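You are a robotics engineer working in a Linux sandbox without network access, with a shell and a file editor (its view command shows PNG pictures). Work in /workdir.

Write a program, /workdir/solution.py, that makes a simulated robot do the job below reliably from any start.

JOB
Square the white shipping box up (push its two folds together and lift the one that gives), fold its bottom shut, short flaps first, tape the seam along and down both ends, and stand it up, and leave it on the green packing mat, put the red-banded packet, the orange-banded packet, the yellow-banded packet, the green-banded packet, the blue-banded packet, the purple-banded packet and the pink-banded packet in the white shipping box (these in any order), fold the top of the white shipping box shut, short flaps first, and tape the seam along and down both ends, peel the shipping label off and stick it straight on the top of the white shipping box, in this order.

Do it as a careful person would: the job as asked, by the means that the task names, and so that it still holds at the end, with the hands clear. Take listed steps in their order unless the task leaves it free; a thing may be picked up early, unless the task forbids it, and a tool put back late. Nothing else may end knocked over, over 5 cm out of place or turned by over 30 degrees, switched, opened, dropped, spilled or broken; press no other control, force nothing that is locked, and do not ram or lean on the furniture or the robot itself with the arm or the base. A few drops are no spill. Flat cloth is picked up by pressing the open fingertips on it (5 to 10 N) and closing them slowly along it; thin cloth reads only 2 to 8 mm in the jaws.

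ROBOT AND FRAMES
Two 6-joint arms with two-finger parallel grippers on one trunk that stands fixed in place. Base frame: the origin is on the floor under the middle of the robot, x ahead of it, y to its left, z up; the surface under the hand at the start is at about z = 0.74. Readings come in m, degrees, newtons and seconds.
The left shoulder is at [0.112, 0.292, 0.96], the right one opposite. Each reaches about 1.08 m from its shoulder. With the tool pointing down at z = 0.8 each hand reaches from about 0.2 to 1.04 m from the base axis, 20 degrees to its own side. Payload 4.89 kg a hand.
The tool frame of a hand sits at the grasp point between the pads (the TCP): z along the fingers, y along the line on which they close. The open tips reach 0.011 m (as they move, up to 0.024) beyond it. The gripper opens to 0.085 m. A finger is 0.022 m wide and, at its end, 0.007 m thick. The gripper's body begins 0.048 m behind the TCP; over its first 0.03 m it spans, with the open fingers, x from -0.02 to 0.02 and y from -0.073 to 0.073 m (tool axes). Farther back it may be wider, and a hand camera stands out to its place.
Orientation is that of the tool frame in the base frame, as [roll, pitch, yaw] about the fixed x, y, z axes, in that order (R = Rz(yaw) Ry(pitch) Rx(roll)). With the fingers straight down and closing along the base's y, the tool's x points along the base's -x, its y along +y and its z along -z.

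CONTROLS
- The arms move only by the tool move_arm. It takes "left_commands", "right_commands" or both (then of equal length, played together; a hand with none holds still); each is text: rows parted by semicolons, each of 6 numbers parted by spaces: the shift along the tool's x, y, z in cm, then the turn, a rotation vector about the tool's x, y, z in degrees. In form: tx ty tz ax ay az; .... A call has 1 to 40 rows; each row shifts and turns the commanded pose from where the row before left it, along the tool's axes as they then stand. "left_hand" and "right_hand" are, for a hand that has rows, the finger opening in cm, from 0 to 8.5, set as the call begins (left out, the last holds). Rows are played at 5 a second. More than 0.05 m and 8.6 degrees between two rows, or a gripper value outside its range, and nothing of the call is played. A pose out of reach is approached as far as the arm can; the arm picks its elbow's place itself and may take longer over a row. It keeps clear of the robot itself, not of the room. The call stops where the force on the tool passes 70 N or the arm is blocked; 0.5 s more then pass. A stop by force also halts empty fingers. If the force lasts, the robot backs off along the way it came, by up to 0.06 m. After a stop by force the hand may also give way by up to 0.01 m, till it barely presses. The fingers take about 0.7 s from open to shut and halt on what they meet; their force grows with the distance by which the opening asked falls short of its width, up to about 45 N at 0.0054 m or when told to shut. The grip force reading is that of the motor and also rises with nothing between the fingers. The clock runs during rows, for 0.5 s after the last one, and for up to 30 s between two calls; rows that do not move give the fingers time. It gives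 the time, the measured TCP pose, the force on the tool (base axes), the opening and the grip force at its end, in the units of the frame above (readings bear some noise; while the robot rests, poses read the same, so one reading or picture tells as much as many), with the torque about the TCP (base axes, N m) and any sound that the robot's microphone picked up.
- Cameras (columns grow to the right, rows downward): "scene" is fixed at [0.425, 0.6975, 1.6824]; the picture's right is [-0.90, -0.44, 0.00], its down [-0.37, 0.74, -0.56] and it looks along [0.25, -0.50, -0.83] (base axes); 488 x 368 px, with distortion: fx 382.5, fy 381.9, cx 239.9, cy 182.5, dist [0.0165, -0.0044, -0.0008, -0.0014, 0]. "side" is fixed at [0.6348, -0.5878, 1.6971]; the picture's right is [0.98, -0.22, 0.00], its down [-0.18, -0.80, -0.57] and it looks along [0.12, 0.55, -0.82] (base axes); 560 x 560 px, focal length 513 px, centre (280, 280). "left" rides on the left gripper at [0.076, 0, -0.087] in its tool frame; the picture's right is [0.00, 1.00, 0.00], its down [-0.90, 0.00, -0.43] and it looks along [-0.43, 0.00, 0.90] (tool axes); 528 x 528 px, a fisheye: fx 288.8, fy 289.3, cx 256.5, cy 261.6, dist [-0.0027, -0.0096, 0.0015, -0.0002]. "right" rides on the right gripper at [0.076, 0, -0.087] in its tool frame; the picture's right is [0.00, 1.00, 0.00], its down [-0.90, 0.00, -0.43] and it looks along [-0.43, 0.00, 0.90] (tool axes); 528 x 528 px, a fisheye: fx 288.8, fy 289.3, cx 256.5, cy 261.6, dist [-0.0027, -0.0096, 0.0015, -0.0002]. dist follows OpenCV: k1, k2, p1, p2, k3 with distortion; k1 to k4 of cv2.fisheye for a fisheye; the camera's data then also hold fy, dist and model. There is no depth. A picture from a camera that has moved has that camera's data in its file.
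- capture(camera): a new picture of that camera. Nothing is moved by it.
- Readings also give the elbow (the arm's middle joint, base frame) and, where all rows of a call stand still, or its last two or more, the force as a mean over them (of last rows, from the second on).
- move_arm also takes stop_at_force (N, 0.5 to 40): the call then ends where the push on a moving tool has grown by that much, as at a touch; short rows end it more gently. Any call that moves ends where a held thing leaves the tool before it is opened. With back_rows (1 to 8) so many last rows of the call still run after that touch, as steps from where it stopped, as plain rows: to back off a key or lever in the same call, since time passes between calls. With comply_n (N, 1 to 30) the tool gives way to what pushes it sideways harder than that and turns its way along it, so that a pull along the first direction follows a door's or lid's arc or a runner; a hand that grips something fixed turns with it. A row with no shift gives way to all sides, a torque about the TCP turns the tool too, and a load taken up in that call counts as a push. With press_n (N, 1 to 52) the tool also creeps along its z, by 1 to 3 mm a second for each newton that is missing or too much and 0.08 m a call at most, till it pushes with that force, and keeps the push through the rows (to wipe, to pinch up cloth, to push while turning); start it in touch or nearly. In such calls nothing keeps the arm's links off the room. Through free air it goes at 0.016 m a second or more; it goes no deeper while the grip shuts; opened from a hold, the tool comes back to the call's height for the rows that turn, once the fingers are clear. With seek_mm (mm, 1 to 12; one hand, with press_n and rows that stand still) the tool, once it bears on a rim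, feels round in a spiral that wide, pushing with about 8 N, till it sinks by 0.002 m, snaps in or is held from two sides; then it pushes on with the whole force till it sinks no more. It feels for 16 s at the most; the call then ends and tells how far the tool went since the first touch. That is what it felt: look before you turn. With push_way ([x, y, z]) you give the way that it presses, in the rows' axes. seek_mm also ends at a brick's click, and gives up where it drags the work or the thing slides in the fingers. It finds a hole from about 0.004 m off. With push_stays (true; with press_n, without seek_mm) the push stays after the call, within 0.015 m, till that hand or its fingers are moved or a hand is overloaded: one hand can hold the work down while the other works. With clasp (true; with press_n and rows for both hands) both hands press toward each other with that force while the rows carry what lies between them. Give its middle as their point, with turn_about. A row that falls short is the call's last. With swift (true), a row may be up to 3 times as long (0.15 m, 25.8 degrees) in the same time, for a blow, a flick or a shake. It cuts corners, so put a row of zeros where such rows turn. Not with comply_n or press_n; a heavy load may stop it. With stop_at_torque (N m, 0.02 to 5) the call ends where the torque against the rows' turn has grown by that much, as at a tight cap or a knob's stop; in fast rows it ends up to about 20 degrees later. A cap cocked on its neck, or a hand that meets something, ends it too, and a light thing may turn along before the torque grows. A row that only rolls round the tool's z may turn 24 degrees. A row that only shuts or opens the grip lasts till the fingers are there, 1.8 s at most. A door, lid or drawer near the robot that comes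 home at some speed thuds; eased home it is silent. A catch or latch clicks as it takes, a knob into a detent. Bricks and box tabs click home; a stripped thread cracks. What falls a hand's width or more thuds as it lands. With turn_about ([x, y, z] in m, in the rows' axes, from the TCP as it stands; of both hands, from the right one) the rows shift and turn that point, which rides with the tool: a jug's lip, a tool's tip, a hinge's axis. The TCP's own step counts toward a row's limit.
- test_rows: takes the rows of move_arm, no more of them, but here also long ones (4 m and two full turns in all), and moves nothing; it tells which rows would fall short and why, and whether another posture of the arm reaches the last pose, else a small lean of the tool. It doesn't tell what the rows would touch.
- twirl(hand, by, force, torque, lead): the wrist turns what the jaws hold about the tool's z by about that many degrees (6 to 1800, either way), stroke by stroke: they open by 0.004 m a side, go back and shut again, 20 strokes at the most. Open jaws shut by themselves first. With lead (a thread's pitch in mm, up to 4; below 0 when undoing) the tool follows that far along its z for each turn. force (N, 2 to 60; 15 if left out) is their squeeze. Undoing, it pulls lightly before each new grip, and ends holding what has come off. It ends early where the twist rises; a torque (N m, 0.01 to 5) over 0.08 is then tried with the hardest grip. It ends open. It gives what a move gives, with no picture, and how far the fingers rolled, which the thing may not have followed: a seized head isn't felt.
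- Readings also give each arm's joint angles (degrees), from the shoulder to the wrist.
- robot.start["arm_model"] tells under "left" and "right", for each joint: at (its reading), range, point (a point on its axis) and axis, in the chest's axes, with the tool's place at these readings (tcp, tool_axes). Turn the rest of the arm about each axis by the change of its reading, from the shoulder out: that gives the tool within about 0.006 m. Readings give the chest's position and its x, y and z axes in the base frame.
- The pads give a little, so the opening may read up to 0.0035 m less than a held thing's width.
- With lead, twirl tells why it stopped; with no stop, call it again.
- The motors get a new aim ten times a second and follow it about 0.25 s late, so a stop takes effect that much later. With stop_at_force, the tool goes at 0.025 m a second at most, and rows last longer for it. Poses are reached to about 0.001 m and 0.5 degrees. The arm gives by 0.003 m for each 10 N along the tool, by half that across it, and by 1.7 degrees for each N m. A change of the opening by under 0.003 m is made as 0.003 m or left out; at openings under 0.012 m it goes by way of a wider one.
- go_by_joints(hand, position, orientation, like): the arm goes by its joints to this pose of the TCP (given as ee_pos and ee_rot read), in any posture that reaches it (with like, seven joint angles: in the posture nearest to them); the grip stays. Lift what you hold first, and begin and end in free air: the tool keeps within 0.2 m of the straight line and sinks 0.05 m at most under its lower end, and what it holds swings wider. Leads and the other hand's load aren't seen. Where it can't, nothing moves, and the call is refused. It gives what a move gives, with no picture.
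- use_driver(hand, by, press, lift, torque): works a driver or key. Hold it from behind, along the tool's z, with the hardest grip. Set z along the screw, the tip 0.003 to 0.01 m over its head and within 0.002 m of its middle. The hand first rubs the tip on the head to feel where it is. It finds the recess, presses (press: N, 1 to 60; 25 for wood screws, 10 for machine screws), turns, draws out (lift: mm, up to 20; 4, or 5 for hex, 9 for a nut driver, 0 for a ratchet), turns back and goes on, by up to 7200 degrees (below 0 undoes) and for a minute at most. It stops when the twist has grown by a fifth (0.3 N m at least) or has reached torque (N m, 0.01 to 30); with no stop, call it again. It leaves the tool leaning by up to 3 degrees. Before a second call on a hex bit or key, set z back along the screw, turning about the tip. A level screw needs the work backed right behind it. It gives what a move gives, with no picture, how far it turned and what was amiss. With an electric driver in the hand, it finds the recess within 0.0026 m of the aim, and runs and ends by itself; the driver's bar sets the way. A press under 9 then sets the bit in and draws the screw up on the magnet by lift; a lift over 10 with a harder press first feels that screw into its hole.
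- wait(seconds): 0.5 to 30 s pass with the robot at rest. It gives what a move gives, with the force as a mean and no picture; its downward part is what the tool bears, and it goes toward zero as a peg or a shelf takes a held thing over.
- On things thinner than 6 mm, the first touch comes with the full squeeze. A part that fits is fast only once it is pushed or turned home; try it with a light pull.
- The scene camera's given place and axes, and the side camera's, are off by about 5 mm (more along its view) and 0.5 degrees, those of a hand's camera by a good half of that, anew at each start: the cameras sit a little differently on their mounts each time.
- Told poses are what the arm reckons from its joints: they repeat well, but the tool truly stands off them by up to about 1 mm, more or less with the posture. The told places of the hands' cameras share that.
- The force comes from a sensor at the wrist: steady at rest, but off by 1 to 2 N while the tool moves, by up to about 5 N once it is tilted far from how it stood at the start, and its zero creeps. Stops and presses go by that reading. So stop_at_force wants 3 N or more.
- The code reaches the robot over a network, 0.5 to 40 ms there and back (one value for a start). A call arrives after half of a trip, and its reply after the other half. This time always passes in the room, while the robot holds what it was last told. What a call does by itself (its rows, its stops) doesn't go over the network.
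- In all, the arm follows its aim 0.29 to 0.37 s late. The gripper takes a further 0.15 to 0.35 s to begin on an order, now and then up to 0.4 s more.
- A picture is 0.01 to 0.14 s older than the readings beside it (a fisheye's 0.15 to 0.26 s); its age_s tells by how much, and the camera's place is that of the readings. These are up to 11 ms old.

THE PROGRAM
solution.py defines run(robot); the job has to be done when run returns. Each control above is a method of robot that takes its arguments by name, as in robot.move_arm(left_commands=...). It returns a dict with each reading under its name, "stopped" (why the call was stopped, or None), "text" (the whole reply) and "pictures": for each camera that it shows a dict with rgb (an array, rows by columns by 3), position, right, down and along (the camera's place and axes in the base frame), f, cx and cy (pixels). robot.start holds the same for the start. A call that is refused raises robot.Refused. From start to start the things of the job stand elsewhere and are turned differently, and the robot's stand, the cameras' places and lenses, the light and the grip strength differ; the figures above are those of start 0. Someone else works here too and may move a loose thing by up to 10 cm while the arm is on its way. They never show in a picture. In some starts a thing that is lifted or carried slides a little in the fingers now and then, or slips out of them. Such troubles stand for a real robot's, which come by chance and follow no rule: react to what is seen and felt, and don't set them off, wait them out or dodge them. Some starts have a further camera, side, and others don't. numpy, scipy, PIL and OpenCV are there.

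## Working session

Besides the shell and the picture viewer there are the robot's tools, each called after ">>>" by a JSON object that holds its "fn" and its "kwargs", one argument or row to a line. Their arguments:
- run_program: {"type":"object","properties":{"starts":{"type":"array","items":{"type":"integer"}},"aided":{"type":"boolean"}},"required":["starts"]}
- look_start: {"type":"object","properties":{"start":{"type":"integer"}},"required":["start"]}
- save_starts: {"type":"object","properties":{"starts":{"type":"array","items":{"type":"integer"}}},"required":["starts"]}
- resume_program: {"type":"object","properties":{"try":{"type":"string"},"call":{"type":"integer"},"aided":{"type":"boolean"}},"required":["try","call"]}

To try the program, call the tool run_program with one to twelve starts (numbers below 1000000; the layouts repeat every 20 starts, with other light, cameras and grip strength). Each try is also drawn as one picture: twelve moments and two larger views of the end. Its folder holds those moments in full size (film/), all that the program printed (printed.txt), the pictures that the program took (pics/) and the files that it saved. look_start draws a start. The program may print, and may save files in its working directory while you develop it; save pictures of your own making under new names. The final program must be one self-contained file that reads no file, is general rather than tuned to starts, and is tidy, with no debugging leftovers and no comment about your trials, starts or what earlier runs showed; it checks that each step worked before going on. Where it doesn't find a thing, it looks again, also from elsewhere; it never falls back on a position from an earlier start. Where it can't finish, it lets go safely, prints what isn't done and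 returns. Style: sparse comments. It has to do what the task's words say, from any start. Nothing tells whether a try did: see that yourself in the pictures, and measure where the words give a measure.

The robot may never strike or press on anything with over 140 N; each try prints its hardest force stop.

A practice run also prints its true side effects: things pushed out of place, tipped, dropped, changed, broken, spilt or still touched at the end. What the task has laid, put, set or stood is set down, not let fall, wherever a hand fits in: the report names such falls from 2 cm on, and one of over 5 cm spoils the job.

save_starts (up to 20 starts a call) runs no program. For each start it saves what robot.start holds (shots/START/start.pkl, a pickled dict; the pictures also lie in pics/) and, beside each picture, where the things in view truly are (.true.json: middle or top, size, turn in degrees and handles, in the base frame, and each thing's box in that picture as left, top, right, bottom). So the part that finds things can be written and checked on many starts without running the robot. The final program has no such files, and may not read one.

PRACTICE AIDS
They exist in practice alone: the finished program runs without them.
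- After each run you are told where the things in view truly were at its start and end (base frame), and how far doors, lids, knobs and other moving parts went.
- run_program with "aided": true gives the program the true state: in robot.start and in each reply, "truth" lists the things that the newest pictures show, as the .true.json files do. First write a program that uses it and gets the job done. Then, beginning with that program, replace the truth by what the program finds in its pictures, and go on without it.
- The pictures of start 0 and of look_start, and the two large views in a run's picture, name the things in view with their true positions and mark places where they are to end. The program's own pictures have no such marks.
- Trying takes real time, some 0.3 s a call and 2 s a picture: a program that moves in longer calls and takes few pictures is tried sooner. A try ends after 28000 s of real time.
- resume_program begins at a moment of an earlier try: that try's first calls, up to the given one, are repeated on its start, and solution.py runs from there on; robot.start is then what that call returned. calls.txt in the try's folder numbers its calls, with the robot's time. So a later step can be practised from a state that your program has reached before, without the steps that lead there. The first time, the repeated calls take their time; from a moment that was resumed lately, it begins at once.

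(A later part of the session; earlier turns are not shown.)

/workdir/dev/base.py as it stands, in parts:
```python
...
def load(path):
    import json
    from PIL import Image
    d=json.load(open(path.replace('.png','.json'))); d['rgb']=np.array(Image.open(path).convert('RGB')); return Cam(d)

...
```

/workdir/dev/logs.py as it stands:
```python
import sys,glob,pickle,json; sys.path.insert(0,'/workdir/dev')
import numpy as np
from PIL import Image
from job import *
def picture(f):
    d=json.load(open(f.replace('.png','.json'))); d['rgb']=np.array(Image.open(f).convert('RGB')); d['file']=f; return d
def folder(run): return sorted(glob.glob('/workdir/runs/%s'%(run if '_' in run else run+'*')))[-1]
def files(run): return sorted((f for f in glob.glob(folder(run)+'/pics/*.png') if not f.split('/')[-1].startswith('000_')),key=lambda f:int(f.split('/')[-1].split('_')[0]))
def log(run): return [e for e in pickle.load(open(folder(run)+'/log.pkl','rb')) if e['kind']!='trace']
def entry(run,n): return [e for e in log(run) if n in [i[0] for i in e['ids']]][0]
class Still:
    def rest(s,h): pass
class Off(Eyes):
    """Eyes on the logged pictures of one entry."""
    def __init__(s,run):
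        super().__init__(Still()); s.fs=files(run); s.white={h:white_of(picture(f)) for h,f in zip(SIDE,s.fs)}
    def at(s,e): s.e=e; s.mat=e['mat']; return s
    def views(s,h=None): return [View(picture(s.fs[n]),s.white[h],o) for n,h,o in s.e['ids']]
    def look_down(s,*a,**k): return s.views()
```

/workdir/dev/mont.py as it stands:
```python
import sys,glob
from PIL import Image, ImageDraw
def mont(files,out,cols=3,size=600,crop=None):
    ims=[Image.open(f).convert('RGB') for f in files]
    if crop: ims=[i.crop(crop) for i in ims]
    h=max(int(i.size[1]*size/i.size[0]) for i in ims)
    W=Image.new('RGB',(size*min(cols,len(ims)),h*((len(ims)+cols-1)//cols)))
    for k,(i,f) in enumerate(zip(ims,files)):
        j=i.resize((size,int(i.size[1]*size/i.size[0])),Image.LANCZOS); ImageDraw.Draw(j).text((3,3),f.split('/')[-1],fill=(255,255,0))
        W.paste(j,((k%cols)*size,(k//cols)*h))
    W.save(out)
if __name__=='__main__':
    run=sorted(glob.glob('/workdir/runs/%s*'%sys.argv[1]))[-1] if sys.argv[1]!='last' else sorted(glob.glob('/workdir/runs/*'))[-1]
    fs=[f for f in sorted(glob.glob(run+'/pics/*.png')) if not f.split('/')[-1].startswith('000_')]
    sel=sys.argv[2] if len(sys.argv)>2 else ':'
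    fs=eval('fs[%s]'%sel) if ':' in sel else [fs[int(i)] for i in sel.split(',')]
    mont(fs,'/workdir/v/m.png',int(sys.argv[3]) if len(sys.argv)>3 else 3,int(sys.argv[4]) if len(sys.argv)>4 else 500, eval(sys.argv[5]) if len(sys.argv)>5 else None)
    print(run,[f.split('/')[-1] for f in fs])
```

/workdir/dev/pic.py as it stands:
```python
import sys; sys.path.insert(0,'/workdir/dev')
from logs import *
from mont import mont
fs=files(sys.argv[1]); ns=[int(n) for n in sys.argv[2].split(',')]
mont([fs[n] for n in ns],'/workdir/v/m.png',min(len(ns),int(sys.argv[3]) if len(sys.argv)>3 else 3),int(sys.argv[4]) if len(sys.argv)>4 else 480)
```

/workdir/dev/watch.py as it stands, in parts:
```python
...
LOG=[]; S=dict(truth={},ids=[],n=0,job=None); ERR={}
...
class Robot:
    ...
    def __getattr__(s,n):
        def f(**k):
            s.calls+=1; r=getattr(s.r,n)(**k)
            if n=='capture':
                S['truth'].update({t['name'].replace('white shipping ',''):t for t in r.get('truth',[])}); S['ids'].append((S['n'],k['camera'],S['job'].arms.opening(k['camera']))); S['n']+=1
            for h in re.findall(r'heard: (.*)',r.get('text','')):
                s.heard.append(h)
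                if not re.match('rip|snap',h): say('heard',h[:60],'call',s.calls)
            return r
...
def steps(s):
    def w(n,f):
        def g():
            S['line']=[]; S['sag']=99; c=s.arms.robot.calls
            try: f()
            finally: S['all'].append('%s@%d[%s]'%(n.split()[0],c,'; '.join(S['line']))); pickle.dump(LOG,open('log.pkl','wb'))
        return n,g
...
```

```bash
cd /workdir && cat > /tmp/q3.py <<'E'
import sys; sys.path.insert(0,'/workdir/dev')
from logs import *
for run in sys.argv[1:]:
    L=pickle.load(open(folder(run)+'/log.pkl','rb')); print(run); o=[]
    for e in L:
        if e['kind']=='trace' and e['a'][0]=='pressed': a=e['a']; o.append('%s%+.1f/%.1fN'%(a[1][0],a[2]*1000,a[3]))
        if e['kind']=='trace' and e['a'][0]=='hub': a=e['a']; o.append('hub%s,%.1f'%((a[1]*1000).round(1),a[2]*1000))
        if e['kind']=='hold_on_gun':
            t=e['truth'].get('box inside'); o.append('pic%d yaw%s|'%(e['ids'][0][0],t and (round(t['yaw']+90,1),t['top'][:2])))
            print(' '.join(o)); o=[]
        if e['kind']=='tape_is_whole': print(' '.join(o),e['result']); o=[]
    print(' '.join(o))
E
python3 /tmp/q3.py 056_start114 056_start119 056_start117; python3 dev/pic.py 056_start114 36,37,38 3 500
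```

```text
056_start114
l-1.2/8.2N r-4.6/9.6N hub[ 1.2 -5.3  0.2  0.6],0.1 pic32 yaw(47.0, [0.724, 0.004])|
hub[-0.6 -7.7 11.6  0. ],0.2 pic34 yaw(47.0, [0.724, 0.004])|
l+8.1/24.5N hub[-0.2 -7.5 11.8  0.4],0.2 pic35 yaw(47.0, [0.723, 0.005])|
r+7.0/7.4N r+0.0/7.4N r+0.8/7.5N r+1.0/7.4N hub[-0.4 -6.7 11.3  1.8],0.4 pic36 yaw(47.0, [0.722, 0.006])|
r+1.7/7.1N r+0.0/7.1N r+0.0/6.3N r+0.0/7.9N l+9.2/22.5N r+3.6/6.5N r+0.0/7.1N r-1.2/6.4N r+0.0/6.8N r-0.8/7.1N r-1.1/7.8N hub[-0.2 -6.9 10.8  1.4],0.3 pic37 yaw(47.0, [0.724, 0.005])|
r+1.8/7.6N r+0.0/7.6N r+0.6/4.8N r-3.1/6.7N hub[10.5  8.4  3.1 24.9],2.8 pic38 yaw(56.0, [0.744, 0.003])|

056_start119
l+0.0/8.2N r-4.3/9.4N hub[-0.4  2.6  0.2 -5.4],0.1 pic32 yaw(46.0, [0.722, 0.001])|
hub[-3.5  1.1 10.7 -5.6],0.2 pic34 yaw(46.0, [0.722, 0.001])|
l+9.4/25.1N hub[-3.2  0.7 10.7 -5.9],0.3 pic35 yaw(46.0, [0.721, 0.001])|
r+0.0/6.3N r+0.0/6.3N r+2.0/6.9N r+2.1/7.6N hub[-3.6  1.8 10.2 -4.5],0.3 pic36 yaw(46.0, [0.72, 0.003])|
r+0.8/7.2N r+0.0/7.2N r+0.0/6.9N r+0.7/7.2N l+10.0/23.6N r+4.9/7.3N r+1.4/6.8N r-0.8/6.9N r-1.4/7.7N r+0.0/7.3N r-0.8/7.3N hub[-2.7  1.  10.3 -4.1],0.3 pic37 yaw(46.0, [0.723, 0.002])|
r+0.0/6.2N r+0.0/6.2N
056_start117
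l+0.0/9.6N r-3.1/9.6N hub[ 2.7 -4.3 -0.5 -0.9],0.1 pic32 yaw(43.0, [0.678, -0.06])|
hub[ 1.5 -3.8 15.3 -1.2],0.2 pic34 yaw(43.0, [0.678, -0.06])|
l+9.8/26.3N hub[ 1.8 -3.8 15.4 -0.9],0.2 pic35 yaw(43.0, [0.677, -0.06])|
r+6.0/6.2N r+0.0/6.2N r+1.1/7.0N r+1.8/7.1N hub[ 1.8 -3.7 15.3 -0.5],0.3 pic36 yaw(43.0, [0.676, -0.059])|
r+3.8/6.5N r+0.0/6.5N r+0.0/7.0N r+0.0/7.7N l+9.1/22.5N r+4.5/7.2N r+0.0/6.5N r+0.0/7.7N r+0.0/7.0N r-1.1/7.6N r-0.5/7.8N hub[ 1.9 -3.7 15.1 -0.3],0.3 pic37 yaw(43.0, [0.678, -0.059])|
r+0.0/6.6N r+0.0/6.6N r+7.7/7.0N r+0.0/6.3N hub[ 1.9 -5.3 12.5 -5.8],0.9 pic38 yaw(45.0, [0.683, -0.061])|
 True
hub[ 2.  -4.7 -0.4 -0.9],0.1 pic88 yaw(43.0, [0.677, -0.06])|
hub[-0.2 -6.7 10.8 -1. ],0.3 pic90 yaw(43.0, [0.677, -0.06])|
l+9.0/25.3N hub[ 0.  -7.  10.9 -1. ],0.2 pic91 yaw(43.0, [0.676, -0.06])|
r+6.0/6.3N r+0.0/6.3N r+1.9/7.7N r+0.0/6.7N hub[ 0.3 -6.8 10.7 -0.3],0.3 pic92 yaw(43.0, [0.676, -0.06])|
r+3.0/7.1N r+0.0/7.1N r+0.0/7.6N r+0.0/7.0N l+8.9/23.4N r+3.4/6.7N r-1.2/7.2N r-0.8/7.6N r+0.0/6.3N r-0.8/6.6N r+0.0/7.2N hub[ 0.4 -7.  10.7  0.1],0.3 pic93 yaw(43.0, [0.677, -0.06])|
r+0.0/6.8N r+0.0/6.8N r-6.0/7.8N r-5.1/7.9N hub[ 6.3  6.9  5.5 20.3],2.8 pic94 yaw(48.0, [0.692, -0.063])|
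 False
hub[ 2.  -4.1 -0.4 -0.4],0.2 pic109 yaw(43.0, [0.676, -0.06])|
hub[ 0.1 -6.1 11.9 -1. ],0.2 pic111 yaw(43.0, [0.676, -0.06])|
l+7.5/25.2N hub[-0.1 -6.2 11.8 -0.8],0.2 pic112 yaw(43.0, [0.676, -0.06])|
r+7.9/6.6N r+0.0/6.6N r+0.7/6.7N r+1.1/7.1N hub[ 0.1 -5.4 11.6  0. ],0.4 pic113 yaw(43.0, [0.676, -0.06])|
r+1.1/7.4N r+0.0/7.4N r+0.0/6.6N r+0.0/7.1N l+9.1/23.4N r+0.0/7.3N r+0.0/7.2N r+0.0/6.8N r+0.0/7.2N r+0.0/7.1N r+0.0/7.7N hub[ 0.2 -5.5 11.4  0.2],0.3 pic114 yaw(43.0, [0.677, -0.06])|
r+3.4/6.7N r+0.0/6.7N r+0.0/6.6N r+0.0/6.9N hub[-0.5 -7.8 10.  -3.9],0.7 pic115 yaw(43.0, [0.677, -0.06])|
 True
l+5.8/7.3N l+4.9/7.3N l+5.0/7.4N l+5.4/7.4N l+6.0/8.5N
```

View /workdir/v/m.png

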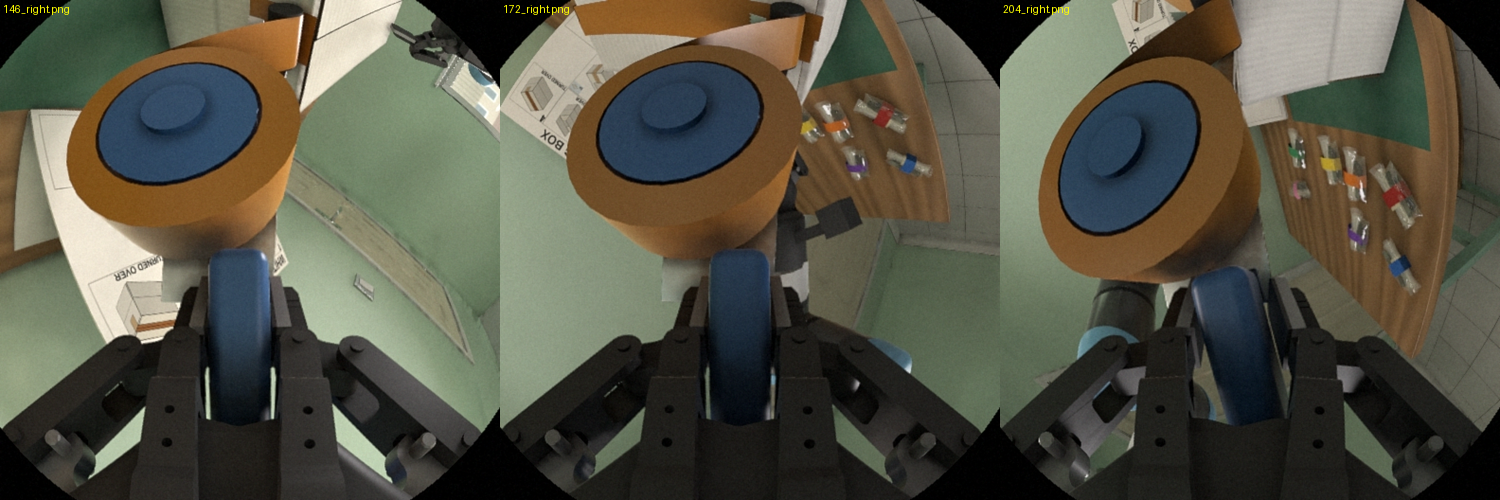

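```bash
cd /workdir && sed -n 150,176p runs/056_start114/calls.txt | cut -c1-260; ls runs/056_start114 runs/056_start114/film; cat dev/col.py | head -80
```

```text
150 342.9 s move_arm
151 344.4 s move_arm
152 345.9 s move_arm
153 347.4 s move_arm
154 348.9 s move_arm
155 350.4 s move_arm
156 351.9 s move_arm
157 353.4 s move_arm
158 354.9 s move_arm
159 357.0 s move_arm
160 358.5 s move_arm
161 360.0 s move_arm
162 361.5 s move_arm
163 363.0 s move_arm
164 364.5 s move_arm
165 366.0 s move_arm
166 367.5 s move_arm
167 369.0 s move_arm
168 370.5 s move_arm
169 372.0 s move_arm
170 373.5 s move_arm
171 373.5 s capture
172 376.3 s move_arm
173 379.8 s move_arm
174 388.6 s move_arm
175 390.9 s move_arm
176 397.0 s move_arm
runs/056_start114:
calls.txt
film
film.png
log.pkl
pics
printed.txt
solution.py

runs/056_start114/film:
00_0s.png
01_27s.png
02_49s.png
03_79s.png
04_118s.png
05_155s.png
06_200s.png
07_239s.png
08_300s.png
09_373s.png
10_451s.png
11_562s.png
from steps import *
import pickle
S0=pickle.load(open('/workdir/shots/0/start.pkl','rb')); KIN=kins(S0)
def caps(h,q,w=0.0):
    A,P,W=KIN[h].fk(q,True); z=A[:3,2]; c=A[:3,3]-0.242*z
    off=(P[1]-P[0]); lat=unit(P[4]-P[3])
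    L=[('up',P[1],P[2]+off,0.06),('elb',P[2]+off*1.15,P[2],0.06),('fore',P[2],P[3],0.045),('w1',P[3]-0.02*lat,P[4]+0.01*lat,0.045),
       ('w2',P[4],c+0.015*unit(c-P[4]),0.045),('w3',c-0.015*z,A[:3,3]-0.10*z,0.042),
       ('kn',ap(A,[0,-0.045,-0.06]),ap(A,[0,0.045,-0.06]),0.025),
       ('cam',ap(A,[0.04,0,-0.12]),ap(A,[0.076,0,-0.092]),0.02),('cam2',ap(A,[-0.05,0,-0.125]),ap(A,[-0.05,0,-0.105]),0.022)]
    for s in (-1,1): L.append(('fin',ap(A,[0,s*(w/2+0.004),reach_tip(w)-0.011]),ap(A,[0,s*(0.015+w/2),-0.04]),0.011))
    return L
def gun_caps(G):
    return [('handle',ap(G,[-0.05,0,0]),ap(G,[0.07,0,0]),0.018),*[('roll',ap(G,[0.125+0.035*np.cos(a),0.026+0.035*np.sin(a),0]),ap(G,[0.125+0.035*np.cos(a+1.57),0.026+0.035*np.sin(a+1.57),0]),0.028) for a in (0,1.57,3.14,4.71)],
            ('plate',ap(G,[0.07,-0.01,-0.02]),ap(G,[0.225,-0.03,-0.02]),0.014),('roller',ap(G,[0.2325,-0.0355,-0.02]),ap(G,[0.2325,-0.0355,0.02]),0.012)]
ts=np.linspace(0,1,9)[:,None]
def pts(L): return np.concatenate([a+(b-a)*ts for _,a,b,_ in L]),np.repeat([r for *_,r in L],len(ts)),np.repeat([n for n,*_ in L],len(ts))
def clear(A,B):
    p,r,n=pts(A); q,s,m=pts(B)
    D=np.linalg.norm(p[:,None]-q[None],axis=2)-r[:,None]-s[None]; i,j=np.unravel_index(D.argmin(),D.shape)
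    return D[i,j],n[i]+'/'+m[j]
def floor(L,edge,skip=('fin',)):
    p,r,n=pts([l for l in L if l[0] not in skip]); d=np.hypot(np.maximum(p[:,2]-TABLE,0),np.maximum(edge-p[:,0],0))-r
    return d.min(),n[d.argmin()]
Q0={'left':np.array([10,20,90,110,90,0.]),'right':np.array([10,20,90,110,90,0.])}
def solve(h,M,q=None):
    q,ok=KIN[h].ik(M,Q0[h] if q is None else q,60); q[5]=(q[5]+180)%360-180; return q,ok and KIN[h].margin(q).min()>0 and q[2]>12
def holdT(th,x=0.05): return tool([x,0,0],[np.sin(np.radians(th)),0,-np.cos(np.radians(th))],-Y)
```

```bash
cd /workdir && cat dev/mock.py dev/mockrun.py; ls dev
```

```text
"""Kinematic stand-in: plays the motion code without the simulator, reports reach and clearances."""
import sys; sys.path.insert(0,'/workdir/dev')
import job
from job import *
import col
class Mock(job.Arms):
    def __init__(s,mat):
        s.aim={h:s.rest_pose(h) for h in SIDE}; s.sounds=[]; s.w={h:0.085 for h in SIDE}; s.mat=mat; s.tag=''; s.worst={}; s.q={h:None for h in SIDE}; s.gun=None; s.n=0; s.width=0.022; s.ticks=0
    def force(s,h): s.ticks+=1; return np.zeros(3)
    def opening(s,h): return s.width
    def wait(s,t): pass
    def press(s,*a): return 0
    def note(s,k,v,why=''):
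        k=(s.tag,k)
        if k not in s.worst or v<s.worst[k][0]: s.worst[k]=(v,why)
    def pose(s,h): return s.aim[h]
    def move(s,ways,step=0.04,turn=7.5,grip=None,still=0,touch=None,carrying=False,**k):
        ways={h:[w] if isinstance(w,np.ndarray) else list(w) for h,w in ways.items()}
        for h in ways:
            if grip is not None: s.w[h]=grip
        for row in s.rows(ways,max(step,0.025),turn):
            s.aim.update(row); C={}
            for h in SIDE:
                P=s.aim[h]
                if h in row:
                    st,_,ac=wrist(h,P[:3,3],P[:3,2])
                    s.note('reach',0.99-st,h); s.note('j7',(175-abs(roll_of(h,P)))/1000,h); s.note('sing',0.96-abs(ac@P[:3,2]),h)
                    q,ok=col.solve(h,P,s.q[h]); s.q[h]=q if ok else None
                elif s.q[h] is None: s.q[h],_=col.solve(h,P)
                if s.q[h] is None: continue
                C[h]=col.caps(h,s.q[h],s.w[h])
                if h=='right' and s.gun is not None: C[h]+=col.gun_caps(P@inv(s.gun))
                if h not in row: continue
                p,r,n=col.pts(C[h]); mx,my=s.mat
                def boxd(name,lo,hi,skip=()):
                    d=np.linalg.norm(np.maximum(np.maximum(np.array(lo)-p,p-np.array(hi)),0),axis=1)-r+np.isin(n,skip); s.note(name,d.min(),h+' '+n[d.argmin()])
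                boxd('table',[mx-0.19,-1,0.7],[2,1,0.74],('fin','roller','plate','roll','handle') if 'seam' not in s.tag else ('fin',))
                boxd('body',[-0.3,-0.25,0],[0.148,0.25,0.815])
                if s.gun is None and 'gun' not in s.tag: boxd('gun',[mx-0.06,my-0.36,0.74],[mx+0.2,my-0.235,0.797])
                if 'label' not in s.tag: boxd('feeder',[mx-0.13,my-0.6,0.74],[mx+0.25,my-0.39,0.816])
                if 'packet' not in s.tag: boxd('packets',[mx-0.19,my+0.24,0.74],[mx+0.3,my+0.6,0.761])
                ok=np.abs(p[:,1]-my)<0.2+r; d=((mx+0.175-p[:,0])*cos(30)+(p[:,2]-0.74)*sin(30))-r+~ok+(p[:,2]>1.1); s.note('poster',d.min(),h+' '+n[d.argmin()])
            if len(C)==2: s.note('arms',*col.clear(C['left'],C['right']))
        return False
    def report(s,lim=0.012):
        return ['%s:%s=%.0f(%s)'%(t,k,v*1000,w) for (t,k),(v,w) in s.worst.items() if v<(lim if k not in('reach','j7','sing') else 0.002)]
import sys; sys.path.insert(0,'/workdir/dev')
from mock import *
import json,glob
job.trace=lambda *a:None
SAG=float(sys.argv[1]); pv=frame(GUN_GRASP[:3,3]); HELD=pv@frame(R=rot(Y,-SAG))@inv(pv)@GUN_GRASP
class Fake(job.Eyes):
    def views(s,h): pass
    def find_mat(s): s.look_down(np.array([0.77,0,TABLE]),0.48,0.22,0.08)
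    def find_box(s,c,hands=SIDE):
        shape,g=c[0]; top=g[2,3]+np.vstack(shape)[:,2].max()
        s.look_down(np.array([*g[:2,3],top]),np.interp(top-TABLE,[0,0.19],[0.42,0.29]),hands=hands); return c[0]
    def box_is_at(s,*a): return True
    def find_gun(s): s.arms.rest(['left']); s.look_down(apply(s.mat,[0.02,-0.31,0.04]),0.36,0.04,0.05,hands=['right']); s.arms.width=0.022; return s.gun_below()
    def gun_below(s): return s.mat@frame([-0.078,-0.327,GUN_HEIGHT])
    def hold_on_gun(s): return HELD
    def tape_is_whole(s,box): s.look_down(box[:3,3]+0.03*Z,0.2,0.32); return True
    def find_packets(s,names,box):
        s.arms.width=0.043; s.look_down(apply(s.mat,[0.03,0.37,0]),0.44,0.02,0.06,hands=['left'])
        return {n:s.P[n] for n in names}
    def packet_below(s,n,box): return s.P[n]
    def find_label(s): s.arms.rest(['left']); s.look_down(apply(s.mat,[0.05,-0.47,0.075]),0.3,0.04,0.08,hands=['right']); return s.label_below()
    def label_is_at(s,l): return True
    def calibrate_on_gun(s): pass
    def label_below(s): t=s.T['shipping label']; return planar(*t['centre'][:2],LABEL_HEIGHT,t['yaw']+90)
    def label_is_on(s,spot): s.look_down(spot[:3,3],0.22,0.04,0.05,hands=['left']); return True
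class M2(Mock):
    def force(s,h): s.ticks+=1; return SIDE[h]*np.array([-5,10.,0])*s.n
    def holds(s,h): return True
    def move(s,*a,**k): s.n+=1; return super().move(*a,**k)
orig={n:getattr(job,n) for n in 'carry drag_flat square_up fold_short_flaps fold_long_flaps reach_for_gun grip_gun lift_gun tape_seam put_gun_back drag_packet grip_packet stow_packet peel_label lay_label'.split()}
for st in map(int,sys.argv[2:]):
    T={}
    for f in glob.glob(f'/workdir/shots/{st}/pics/*.true.json'):
        for t in json.load(open(f))['things']: T[t['name']]=t
    mat=T['green packing mat']['top'][:2]
    J=Job.__new__(Job); J.arms=a=M2(mat); J.eyes=Fake(a); J.eyes.T=T; J.eyes.mat=planar(*mat,TABLE,0); J.shape=FLAT; J.doubted=J.gun_home=None
    J.eyes.P={n:planar(*T[n+'-banded packet']['centre'][:2],TABLE,T[n+'-banded packet']['yaw']) for n in BANDS}
    def wrapfn(name):
        f=orig[name]
        def g(*x,**k):
            a.tag=a.step+'/'+name
            if name=='tape_seam': a.gun=HELD
            r=f(*x,**k); a.gun=None; a.tag=a.step+('packet' if 'packet' in name else '')
            if name=='drag_packet':
                p=x[1]; w=(x[2]-p[:3,3])*[1,1,0]; print('  drag',p[:2,3]); p[:3,3]+=unit(w)*min(0.135,np.linalg.norm(w))
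            return r
        setattr(job,name,g)
    for n in orig: wrapfn(n)
    for (name,f),short in zip(J.steps(),'sq fb tb up packet ft tt label'.split()):
        a.step=a.tag=short; f()
    print(st,mat,' '.join(r for r in a.report(0.004) if 'gun:feeder' not in r and 'back:feeder' not in r and 'square_up' not in r))
__pycache__
base.py
build.py
col.py
fallback057.py
full.py
job.py
kin.py
logs.py
mock.py
mockrun.py
mont.py
ortho.py
pic.py
show.py
steps.py
truth_eyes.py
watch.py
```

```bash
cd /workdir && python3 - <<'E'
import re
s=open('dev/watch.py').read()
s=s.replace("""            for h in re.findall(r'heard""","""            if 'right_ee_pos' in r:
                CALLS.append(dict(n=s.calls,name=n,where=[f.name for f in traceback.extract_stack()[-9:-1]],**{k:v for k,v in r.items() if k not in('pictures','truth','text')},truth={t['name'].replace('white shipping ',''):t for t in r.get('truth',[]) if t['name'] in KEEP},box=S['job'].box))
            for h in re.findall(r'heard""")
s=s.replace("LOG=[];","import traceback\nKEEP=('white shipping box','white shipping box inside','blue tape gun'); CALLS=[]\nLOG=[];")
s=s.replace("pickle.dump(LOG,open('log.pkl','wb'))","pickle.dump(LOG,open('log.pkl','wb')); pickle.dump(CALLS,open('calls.pkl','wb'))")
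open('dev/watch.py','w').write(s)
E
cat > solution.py <<'E'
import sys; sys.path.insert(0,'/workdir/dev')
from watch import run, S
S['upto']=3
E
python3 -c "
import json,glob
for f in glob.glob('shots/14/pics/*side*.true.json')+glob.glob('shots/14/pics/*scene*.true.json'):
    for t in json.load(open(f))['things']:
        if 'gun' in t['name']: print(t)
"
```

```text
(no output)
```

>>> {"fn": "run_program", "kwargs": {
  "starts": [114,117,119,107],
  "aided": true
}}

```text
start 114: the program ran to its end; ended at 452 s after 202 calls; force stops 0; side effects: none; picture: runs/058_start114/film.png
truly, at the start (base frame, m): white shipping box middle [0.723, 0.077, 0.742], turned -78.0 degrees; green packing mat top [0.798, 0.0, 0.74], turned 90.0 degrees; red-banded packet middle [0.678, 0.309, 0.75], turned -45.0 degrees; white shipping box inside top [0.679, 0.068, 0.828], turned -78.0 degrees; orange-banded packet middle [0.773, 0.311, 0.75], turned -96.0 degrees; yellow-banded packet middle [0.839, 0.3, 0.75], turned -89.0 degrees; green-banded packet middle [0.973, 0.303, 0.75], turned -106.0 degrees; blue-banded packet middle [0.669, 0.434, 0.75], turned 144.0 degrees; purple-banded packet middle [0.78, 0.428, 0.75], turned -102.0 degrees; pink-banded packet middle [1.01, 0.414, 0.75], turned 16.0 degrees; shipping label middle [0.97, -0.459, 0.815], turned -97.0 degrees; white shipping box back bottom flap middle [0.665, -0.108, 0.752], turned to 0.0 degrees (shut 90.0, open 0.0); white shipping box right bottom flap middle [0.677, -0.152, 0.745], turned to -0.0 degrees (shut 90.0, open 0.0); white shipping box back wall middle [0.757, -0.09, 0.752], turned to 178.0 degrees (shut 90.0, open 0.0); white shipping box front bottom flap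 middle [0.631, 0.058, 0.742], turned to 0.0 degrees (shut 90.0, open 0.0); white shipping box right wall middle [0.766, -0.134, 0.745], turned to 2.0 degrees (shut 90.0, open 0.0)
truly, at the end (base frame, m): white shipping box middle [0.637, 0.023, 0.876], turned -89.0 degrees; green packing mat top [0.798, 0.0, 0.74], turned 90.0 degrees; red-banded packet middle [0.678, 0.309, 0.75], turned -45.0 degrees; white shipping box inside top [0.724, 0.025, 0.921], turned -89.0 degrees; orange-banded packet middle [0.773, 0.311, 0.75], turned -96.0 degrees; yellow-banded packet middle [0.839, 0.3, 0.75], turned -89.0 degrees; green-banded packet middle [0.973, 0.303, 0.75], turned -106.0 degrees; blue-banded packet middle [0.669, 0.434, 0.75], turned 144.0 degrees; purple-banded packet middle [0.78, 0.428, 0.75], turned -102.0 degrees; pink-banded packet middle [1.01, 0.414, 0.75], turned 16.0 degrees; shipping label middle [0.97, -0.459, 0.815], turned -97.0 degrees; white shipping box left wall middle [0.722, 0.155, 0.876], turned to 88.6 degrees (shut 90.0, open 0.0); white shipping box left bottom flap middle [0.722, 0.111, 0.923], turned to 89.9 degrees (shut 90.0, open 0.0)
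truly, parts that move: white shipping box back bottom flap turns from 90 (shut) to 0 (open) degrees: 0 at the start, 0 to 90.3 on the way, 90.2 at the end; white shipping box right bottom flap turns from 90 (shut) to 0 (open) degrees: -0 at the start, -0 to 148.5 on the way, 90 at the end; white shipping box back wall turns from 90 (shut) to 0 (open) degrees: 178 at the start, 54.5 to 178 on the way, 91.4 at the end; white shipping box front bottom flap turns from 90 (shut) to 0 (open) degrees: 0 at the start, 0 to 90.3 on the way, 90.2 at the end; white shipping box right wall turns from 90 (shut) to 0 (open) degrees: 2 at the start, 2 to 135 on the way, 88.6 at the end; white shipping box left wall turns from 90 (shut) to 0 (open) degrees: 2 at the start, 2 to 93.1 on the way, 88.6 at the end; white shipping box left bottom flap turns from 90 (shut) to 0 (open) degrees: 0 at the start, 0 to 143.5 on the way, 89.9 at the end; white shipping box left top flap turns from 90 (shut) to 0 (open) degrees: 0 at the start, 0 to 0 on the way, -0 at the end
237 OFF hold [ 2.3 -0.1 -6.4] pic [32]
379 press 0.0106 1.4147 [-1.9  3.  -3.7] [-5.6  7.2 -4. ]
Setback: the right hand met nothing to press on
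382   (call 177)
square@0[bw=178; bw=87 lw=93 rw=93] fold@56[lbf=87; lbf=87 lw=88; bbf=50 fbf=50] tape@91[sag0; sag11]
grip 22 t 452 calls 202 box[4 5 1] gun[3 4 1] hold[2 2 6]

start 117: the program ran to its end; ended at 579 s after 238 calls; force stops 0; side effects: none; picture: runs/058_start117/film.png
truly, at the start (base frame, m): white shipping box middle [0.674, -0.003, 0.742], turned -86.0 degrees; green packing mat top [0.748, -0.1, 0.74], turned 90.0 degrees; red-banded packet middle [0.92, 0.196, 0.75], turned 160.0 degrees; white shipping box inside top [0.63, -0.007, 0.828], turned -86.0 degrees; orange-banded packet middle [0.705, 0.194, 0.75], turned 140.0 degrees; yellow-banded packet middle [0.805, 0.199, 0.75], turned -92.0 degrees; green-banded packet middle [0.938, 0.305, 0.75], turned -147.0 degrees; blue-banded packet middle [0.656, 0.305, 0.75], turned 94.0 degrees; purple-banded packet middle [0.743, 0.35, 0.75], turned 95.0 degrees; pink-banded packet middle [0.834, 0.357, 0.75], turned -95.0 degrees; shipping label middle [0.821, -0.577, 0.815], turned -126.0 degrees; white shipping box back bottom flap middle [0.593, -0.18, 0.752], turned to 0.0 degrees (shut 90.0, open 0.0); white shipping box right bottom flap middle [0.601, -0.225, 0.745], turned to -0.0 degrees (shut 90.0, open 0.0); white shipping box back wall middle [0.687, -0.173, 0.752], turned to 178.0 degrees (shut 90.0, open 0.0); white shipping box front bottom flap middle [0.58, -0.011, 0.742], turned to 0.0 degrees (shut 90.0, open 0.0); white shipping box right wall middle [0.69, -0.218, 0.745], turned to 2.0 degrees (shut 90.0, open 0.0)
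truly, at the end (base frame, m): white shipping box middle [0.675, -0.15, 0.876], turned -32.0 degrees; green packing mat top [0.748, -0.1, 0.74], turned 90.0 degrees; red-banded packet middle [0.92, 0.196, 0.75], turned 160.0 degrees; white shipping box inside top [0.721, -0.076, 0.921], turned -32.0 degrees; orange-banded packet middle [0.705, 0.194, 0.75], turned 140.0 degrees; yellow-banded packet middle [0.805, 0.199, 0.75], turned -92.0 degrees; green-banded packet middle [0.938, 0.305, 0.75], turned -147.0 degrees; blue-banded packet middle [0.656, 0.305, 0.75], turned 94.0 degrees; purple-banded packet middle [0.743, 0.35, 0.75], turned 95.0 degrees; pink-banded packet middle [0.834, 0.357, 0.75], turned -95.0 degrees; shipping label middle [0.821, -0.577, 0.815], turned -126.0 degrees; white shipping box front bottom flap middle [0.698, -0.113, 0.927], turned to 90.2 degrees (shut 90.0, open 0.0); blue tape gun middle [0.726, -0.404, 0.769], turned -3.0 degrees
truly, parts that move: white shipping box back bottom flap turns from 90 (shut) to 0 (open) degrees: 0 at the start, -1.5 to 90.3 on the way, 90.2 at the end; white shipping box right bottom flap turns from 90 (shut) to 0 (open) degrees: -0 at the start, -0 to 145.3 on the way, 90 at the end; white shipping box back wall turns from 90 (shut) to 0 (open) degrees: 178 at the start, 56.6 to 178 on the way, 91.3 at the end; white shipping box front bottom flap turns from 90 (shut) to 0 (open) degrees: 0 at the start, -1.5 to 90.3 on the way, 90.2 at the end; white shipping box right wall turns from 90 (shut) to 0 (open) degrees: 2 at the start, 2 to 134.9 on the way, 88.7 at the end; white shipping box back top flap turns from 90 (shut) to 0 (open) degrees: 0 at the start, 0 to 0 on the way, 0 at the end;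 white shipping box left wall turns from 90 (shut) to 0 (open) degrees: 2 at the start, 2 to 134.9 on the way, 88.7 at the end; white shipping box left top flap turns from 90 (shut) to 0 (open) degrees: 0 at the start, 0 to 0.2 on the way, 0.2 at the end
227 OFF hold [ 3.7 -0.  -5.4] pic [32]
356 press 0.0072 5.4542 [-7.6  9.2  8.9] [-9.  10.  11.6]
Setback: the right hand met nothing to press on
359   (call 163)
396 OFF box [9.2 0.9 0.2] pic [40, 41]
408 box_is_at True true off [-9. -1. -0.] pic [42, 43]
418 ['right_joint angles: [-3.8, 59.9, 0.0, 41.5, 73.6, 39.9, 175.6]', 'right hand out of reach, approached as far as the arm can: row 3 (row 3: joint 6 at its end (1 is at the shoulder); short by 0.014 m and 5.0 degrees)']
Setback: a pose is out of reach
421   (call 184)
453 ['right_joint angles: [-4.8, 58.2, 0.0, 45.0, 75.3, 39.9, 175.6]', 'right hand out of reach, approached as far as the arm can: row 2 (row 2: joint 6 at its end (1 is at the shoulder); short by 0.012 m and 5.0 degrees)']
Setback: a pose is out of reach
456   (call 196)
488 ['right_joint angles: [-4.9, 58.5, 0.0, 44.3, 74.8, 39.8, 175.5]', 'right hand out of reach, approached as far as the arm can: row 2 (row 2: joint 6 at its end (1 is at the shoulder); short by 0.013 m and 5.0 degrees)']
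Setback: a pose is out of reach
491   (call 208)
524 ['right_joint angles: [-5.8, 56.9, 0.0, 47.5, 76.2, 39.3, 175.7]', 'right hand out of reach, approached as far as the arm can: row 2 (row 2: joint 6 at its end (1 is at the shoulder); short by 0.011 m and 5.0 degrees)']
Setback: a pose is out of reach
526   (call 220)
561 ['right_joint angles: [-6.5, 55.4, 0.0, 50.4, 78.1, 39.3, 175.8]', 'right hand out of reach, approached as far as the arm can: row 1 (row 1: joint 6 at its end (1 is at the shoulder); short by 0.01 m and 4.0 degrees)']
Setback: a pose is out of reach
563   (call 233)
Given up: the box could not be brought into place. Not done: tape its bottom.
square@0[bw=178; bw=87 lw=93 rw=93] fold@49[lbf=95 lw=88 rbf=96; rbf=88; bbf=49 fbf=51 lw=88] tape@84[sag-0; sag12]
grip 26 t 579 calls 238 box[9 5 2] gun[1 2 0] hold[4 1 5]

start 119: the program ran to its end; ended at 412 s after 178 calls; force stops 0; side effects: none; picture: runs/058_start119/film.png
truly, at the start (base frame, m): white shipping box middle [0.735, 0.046, 0.742], turned -93.0 degrees; green packing mat top [0.798, -0.05, 0.74], turned 90.0 degrees; red-banded packet middle [0.688, 0.263, 0.75], turned 124.0 degrees; white shipping box inside top [0.69, 0.049, 0.828], turned -93.0 degrees; orange-banded packet middle [0.819, 0.235, 0.75], turned 8.0 degrees; yellow-banded packet middle [1.019, 0.257, 0.75], turned 19.0 degrees; green-banded packet middle [0.923, 0.215, 0.75], turned -82.0 degrees; blue-banded packet middle [0.696, 0.428, 0.75], turned -161.0 degrees; purple-banded packet middle [0.844, 0.363, 0.75], turned -127.0 degrees; pink-banded packet middle [1.005, 0.343, 0.75], turned -7.0 degrees; shipping label middle [0.838, -0.566, 0.815], turned -89.0 degrees; white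 shipping box back bottom flap middle [0.631, -0.118, 0.752], turned to 0.0 degrees (shut 90.0, open 0.0); white shipping box right bottom flap middle [0.632, -0.163, 0.745], turned to -0.0 degrees (shut 90.0, open 0.0); white shipping box back wall middle [0.724, -0.123, 0.752], turned to 178.0 degrees (shut 90.0, open 0.0); white shipping box right wall middle [0.722, -0.169, 0.745], turned to 2.0 degrees (shut 90.0, open 0.0); white shipping box right top flap middle [0.811, -0.174, 0.745], turned to -0.0 degrees (shut 90.0, open 0.0)
truly, at the end (base frame, m): white shipping box middle [0.635, -0.023, 0.876], turned -89.0 degrees; green packing mat top [0.798, -0.05, 0.74], turned 90.0 degrees; red-banded packet middle [0.688, 0.263, 0.75], turned 124.0 degrees; white shipping box inside top [0.722, -0.022, 0.921], turned -89.0 degrees; orange-banded packet middle [0.819, 0.235, 0.75], turned 8.0 degrees; yellow-banded packet middle [1.019, 0.257, 0.75], turned 19.0 degrees; green-banded packet middle [0.923, 0.215, 0.75], turned -82.0 degrees; blue-banded packet middle [0.696, 0.428, 0.75], turned -161.0 degrees; purple-banded packet middle [0.844, 0.363, 0.75], turned -127.0 degrees; pink-banded packet middle [1.005, 0.343, 0.75], turned -7.0 degrees; shipping label middle [0.838, -0.566, 0.815], turned -89.0 degrees; white shipping box right wall middle [0.724, -0.156, 0.876], turned to 88.3 degrees (shut 90.0, open 0.0); white shipping box right bottom flap middle [0.724, -0.113, 0.923], turned to 90.4 degrees (shut 90.0, open 0.0)
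truly, parts that move: white shipping box back bottom flap turns from 90 (shut) to 0 (open) degrees: 0 at the start, -1.5 to 90.3 on the way, 90.2 at the end; white shipping box right bottom flap turns from 90 (shut) to 0 (open) degrees: -0 at the start, -0 to 148.8 on the way, 90.4 at the end; white shipping box back wall turns from 90 (shut) to 0 (open) degrees: 178 at the start, 55.6 to 178 on the way, 91.7 at the end; white shipping box right wall turns from 90 (shut) to 0 (open) degrees: 2 at the start, 2 to 134.9 on the way, 88.3 at the end; white shipping box right top flap turns from 90 (shut) to 0 (open) degrees: -0 at the start, -0 to -0 on the way, -0 at the end; white shipping box left wall turns from 90 (shut) to 0 (open) degrees: 2 at the start, 2 to 92.8 on the way, 88.3 at the end; white shipping box left bottom flap turns from 90 (shut) to 0 (open) degrees: 0 at the start, 0 to 143.8 on the way, 90 at the end; white shipping box back top flap turns from 90 (shut) to 0 (open) degrees: 0 at the start, 0 to 0 on the way, 0 at the end
254 OFF hold [5.3 1.2 2. ] pic [35]
269 OFF hold [5.2 1.3 2.3] pic [36]
319 OFF hold [6.3 0.9 1.1] pic [37]
square@0[bw=178; bw=87 lw=93 rw=93; rw=88] fold@52[lbf=95 rbf=96 rw=88; lbf=87 lw=88; bbf=50 fbf=50 lw=88] tape@87[sag0; sag9; lw=88; rw=88]
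grip 30 t 412 calls 178 box[4 8 2] gun[4 6 0] hold[6 3 2]

start 107: the program ran to its end; ended at 654 s after 277 calls; force stops 0; side effects: none; picture: runs/058_start107/film.png
truly, at the start (base frame, m): white shipping box middle [0.84, 0.135, 0.742], turned -90.0 degrees; green packing mat top [0.848, 0.05, 0.74], turned 90.0 degrees; red-banded packet middle [0.726, 0.326, 0.75], turned 92.0 degrees; white shipping box inside top [0.795, 0.135, 0.828], turned -90.0 degrees; orange-banded packet middle [1.066, 0.378, 0.75], turned -76.0 degrees; yellow-banded packet middle [0.88, 0.377, 0.75], turned 124.0 degrees; green-banded packet middle [0.976, 0.345, 0.75], turned -93.0 degrees; blue-banded packet middle [0.729, 0.519, 0.75], turned 65.0 degrees; purple-banded packet middle [0.794, 0.337, 0.75], turned 83.0 degrees; pink-banded packet middle [0.867, 0.498, 0.75], turned -163.0 degrees; shipping label middle [0.898, -0.415, 0.815], turned -90.0 degrees; white shipping box back bottom flap middle [0.746, -0.035, 0.752], turned to 0.0 degrees (shut 90.0, open 0.0); white shipping box right bottom flap middle [0.75, -0.08, 0.745], turned to -0.0 degrees (shut 90.0, open 0.0); white shipping box front bottom flap middle [0.746, 0.135, 0.742], turned to 0.0 degrees (shut 90.0, open 0.0); white shipping box back wall middle [0.84, -0.035, 0.752], turned to 178.0 degrees (shut 90.0, open 0.0); white shipping box left bottom flap middle [0.75, 0.18, 0.749], turned to 0.0 degrees (shut 90.0, open 0.0)
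truly, at the end (base frame, m): white shipping box middle [0.692, 0.069, 0.876], turned -89.0 degrees; green packing mat top [0.848, 0.05, 0.74], turned 90.0 degrees; red-banded packet middle [0.725, 0.342, 0.75], turned 89.0 degrees; white shipping box inside top [0.779, 0.07, 0.921], turned -89.0 degrees; orange-banded packet middle [1.066, 0.378, 0.75], turned -76.0 degrees; yellow-banded packet middle [0.88, 0.377, 0.75], turned 124.0 degrees; green-banded packet middle [0.976, 0.345, 0.75], turned -93.0 degrees; blue-banded packet middle [0.729, 0.519, 0.75], turned 65.0 degrees; purple-banded packet middle [0.794, 0.342, 0.75], turned 82.0 degrees; pink-banded packet middle [0.867, 0.498, 0.75], turned -163.0 degrees; shipping label middle [0.898, -0.415, 0.815], turned -90.0 degrees; white shipping box left wall middle [0.777, 0.2, 0.876], turned to 88.7 degrees (shut 90.0, open 0.0); white shipping box left bottom flap middle [0.777, 0.156, 0.923], turned to 90.0 degrees (shut 90.0, open 0.0)
truly, parts that move: white shipping box back bottom flap turns from 90 (shut) to 0 (open) degrees: 0 at the start, 0 to 90.3 on the way, 90.2 at the end; white shipping box right bottom flap turns from 90 (shut) to 0 (open) degrees: -0 at the start, -0 to 147.8 on the way, 90 at the end; white shipping box front bottom flap turns from 90 (shut) to 0 (open) degrees: 0 at the start, 0 to 90.3 on the way, 90.2 at the end; white shipping box back wall turns from 90 (shut) to 0 (open) degrees: 178 at the start, 45 to 178 on the way, 91.3 at the end; white shipping box left bottom flap turns from 90 (shut) to 0 (open) degrees: 0 at the start, 0 to 143.6 on the way, 90 at the end; white shipping box left wall turns from 90 (shut) to 0 (open) degrees: 2 at the start, 2 to 124.8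 on the way, 88.7 at the end; white shipping box left top flap turns from 90 (shut) to 0 (open) degrees: 0 at the start, 0 to 0 on the way, -0 at the end; white shipping box right wall turns from 90 (shut) to 0 (open) degrees: 2 at the start, 2 to 135 on the way, 88.7 at the end
253 OFF hold [ 2.3 -0.1 -7.3] pic [34]
352 ['right_joint angles: [48.9, 35.4, 0.0, 83.0, 175.2, 124.9, -35.1]', 'right hand out of reach, approached as far as the arm can: row 17 (row 17: the arm would meet the other arm; short by 0.008 m and 2.0 degrees)']
Setback: a pose is out of reach
354   (call 153)
421 tape 1 ######################......
421 TAPE NOT WHOLE [46, 47]
square@0[bw=178; bw=87 lw=93 rw=93] fold@60[lbf=87; bbf=51 fbf=50 lbf=88] tape@95[sag-0; sag12; sag-0; sag10]
grip 28 t 654 calls 277 box[4 5 2] gun[3 4 0] hold[2 2 7]
```

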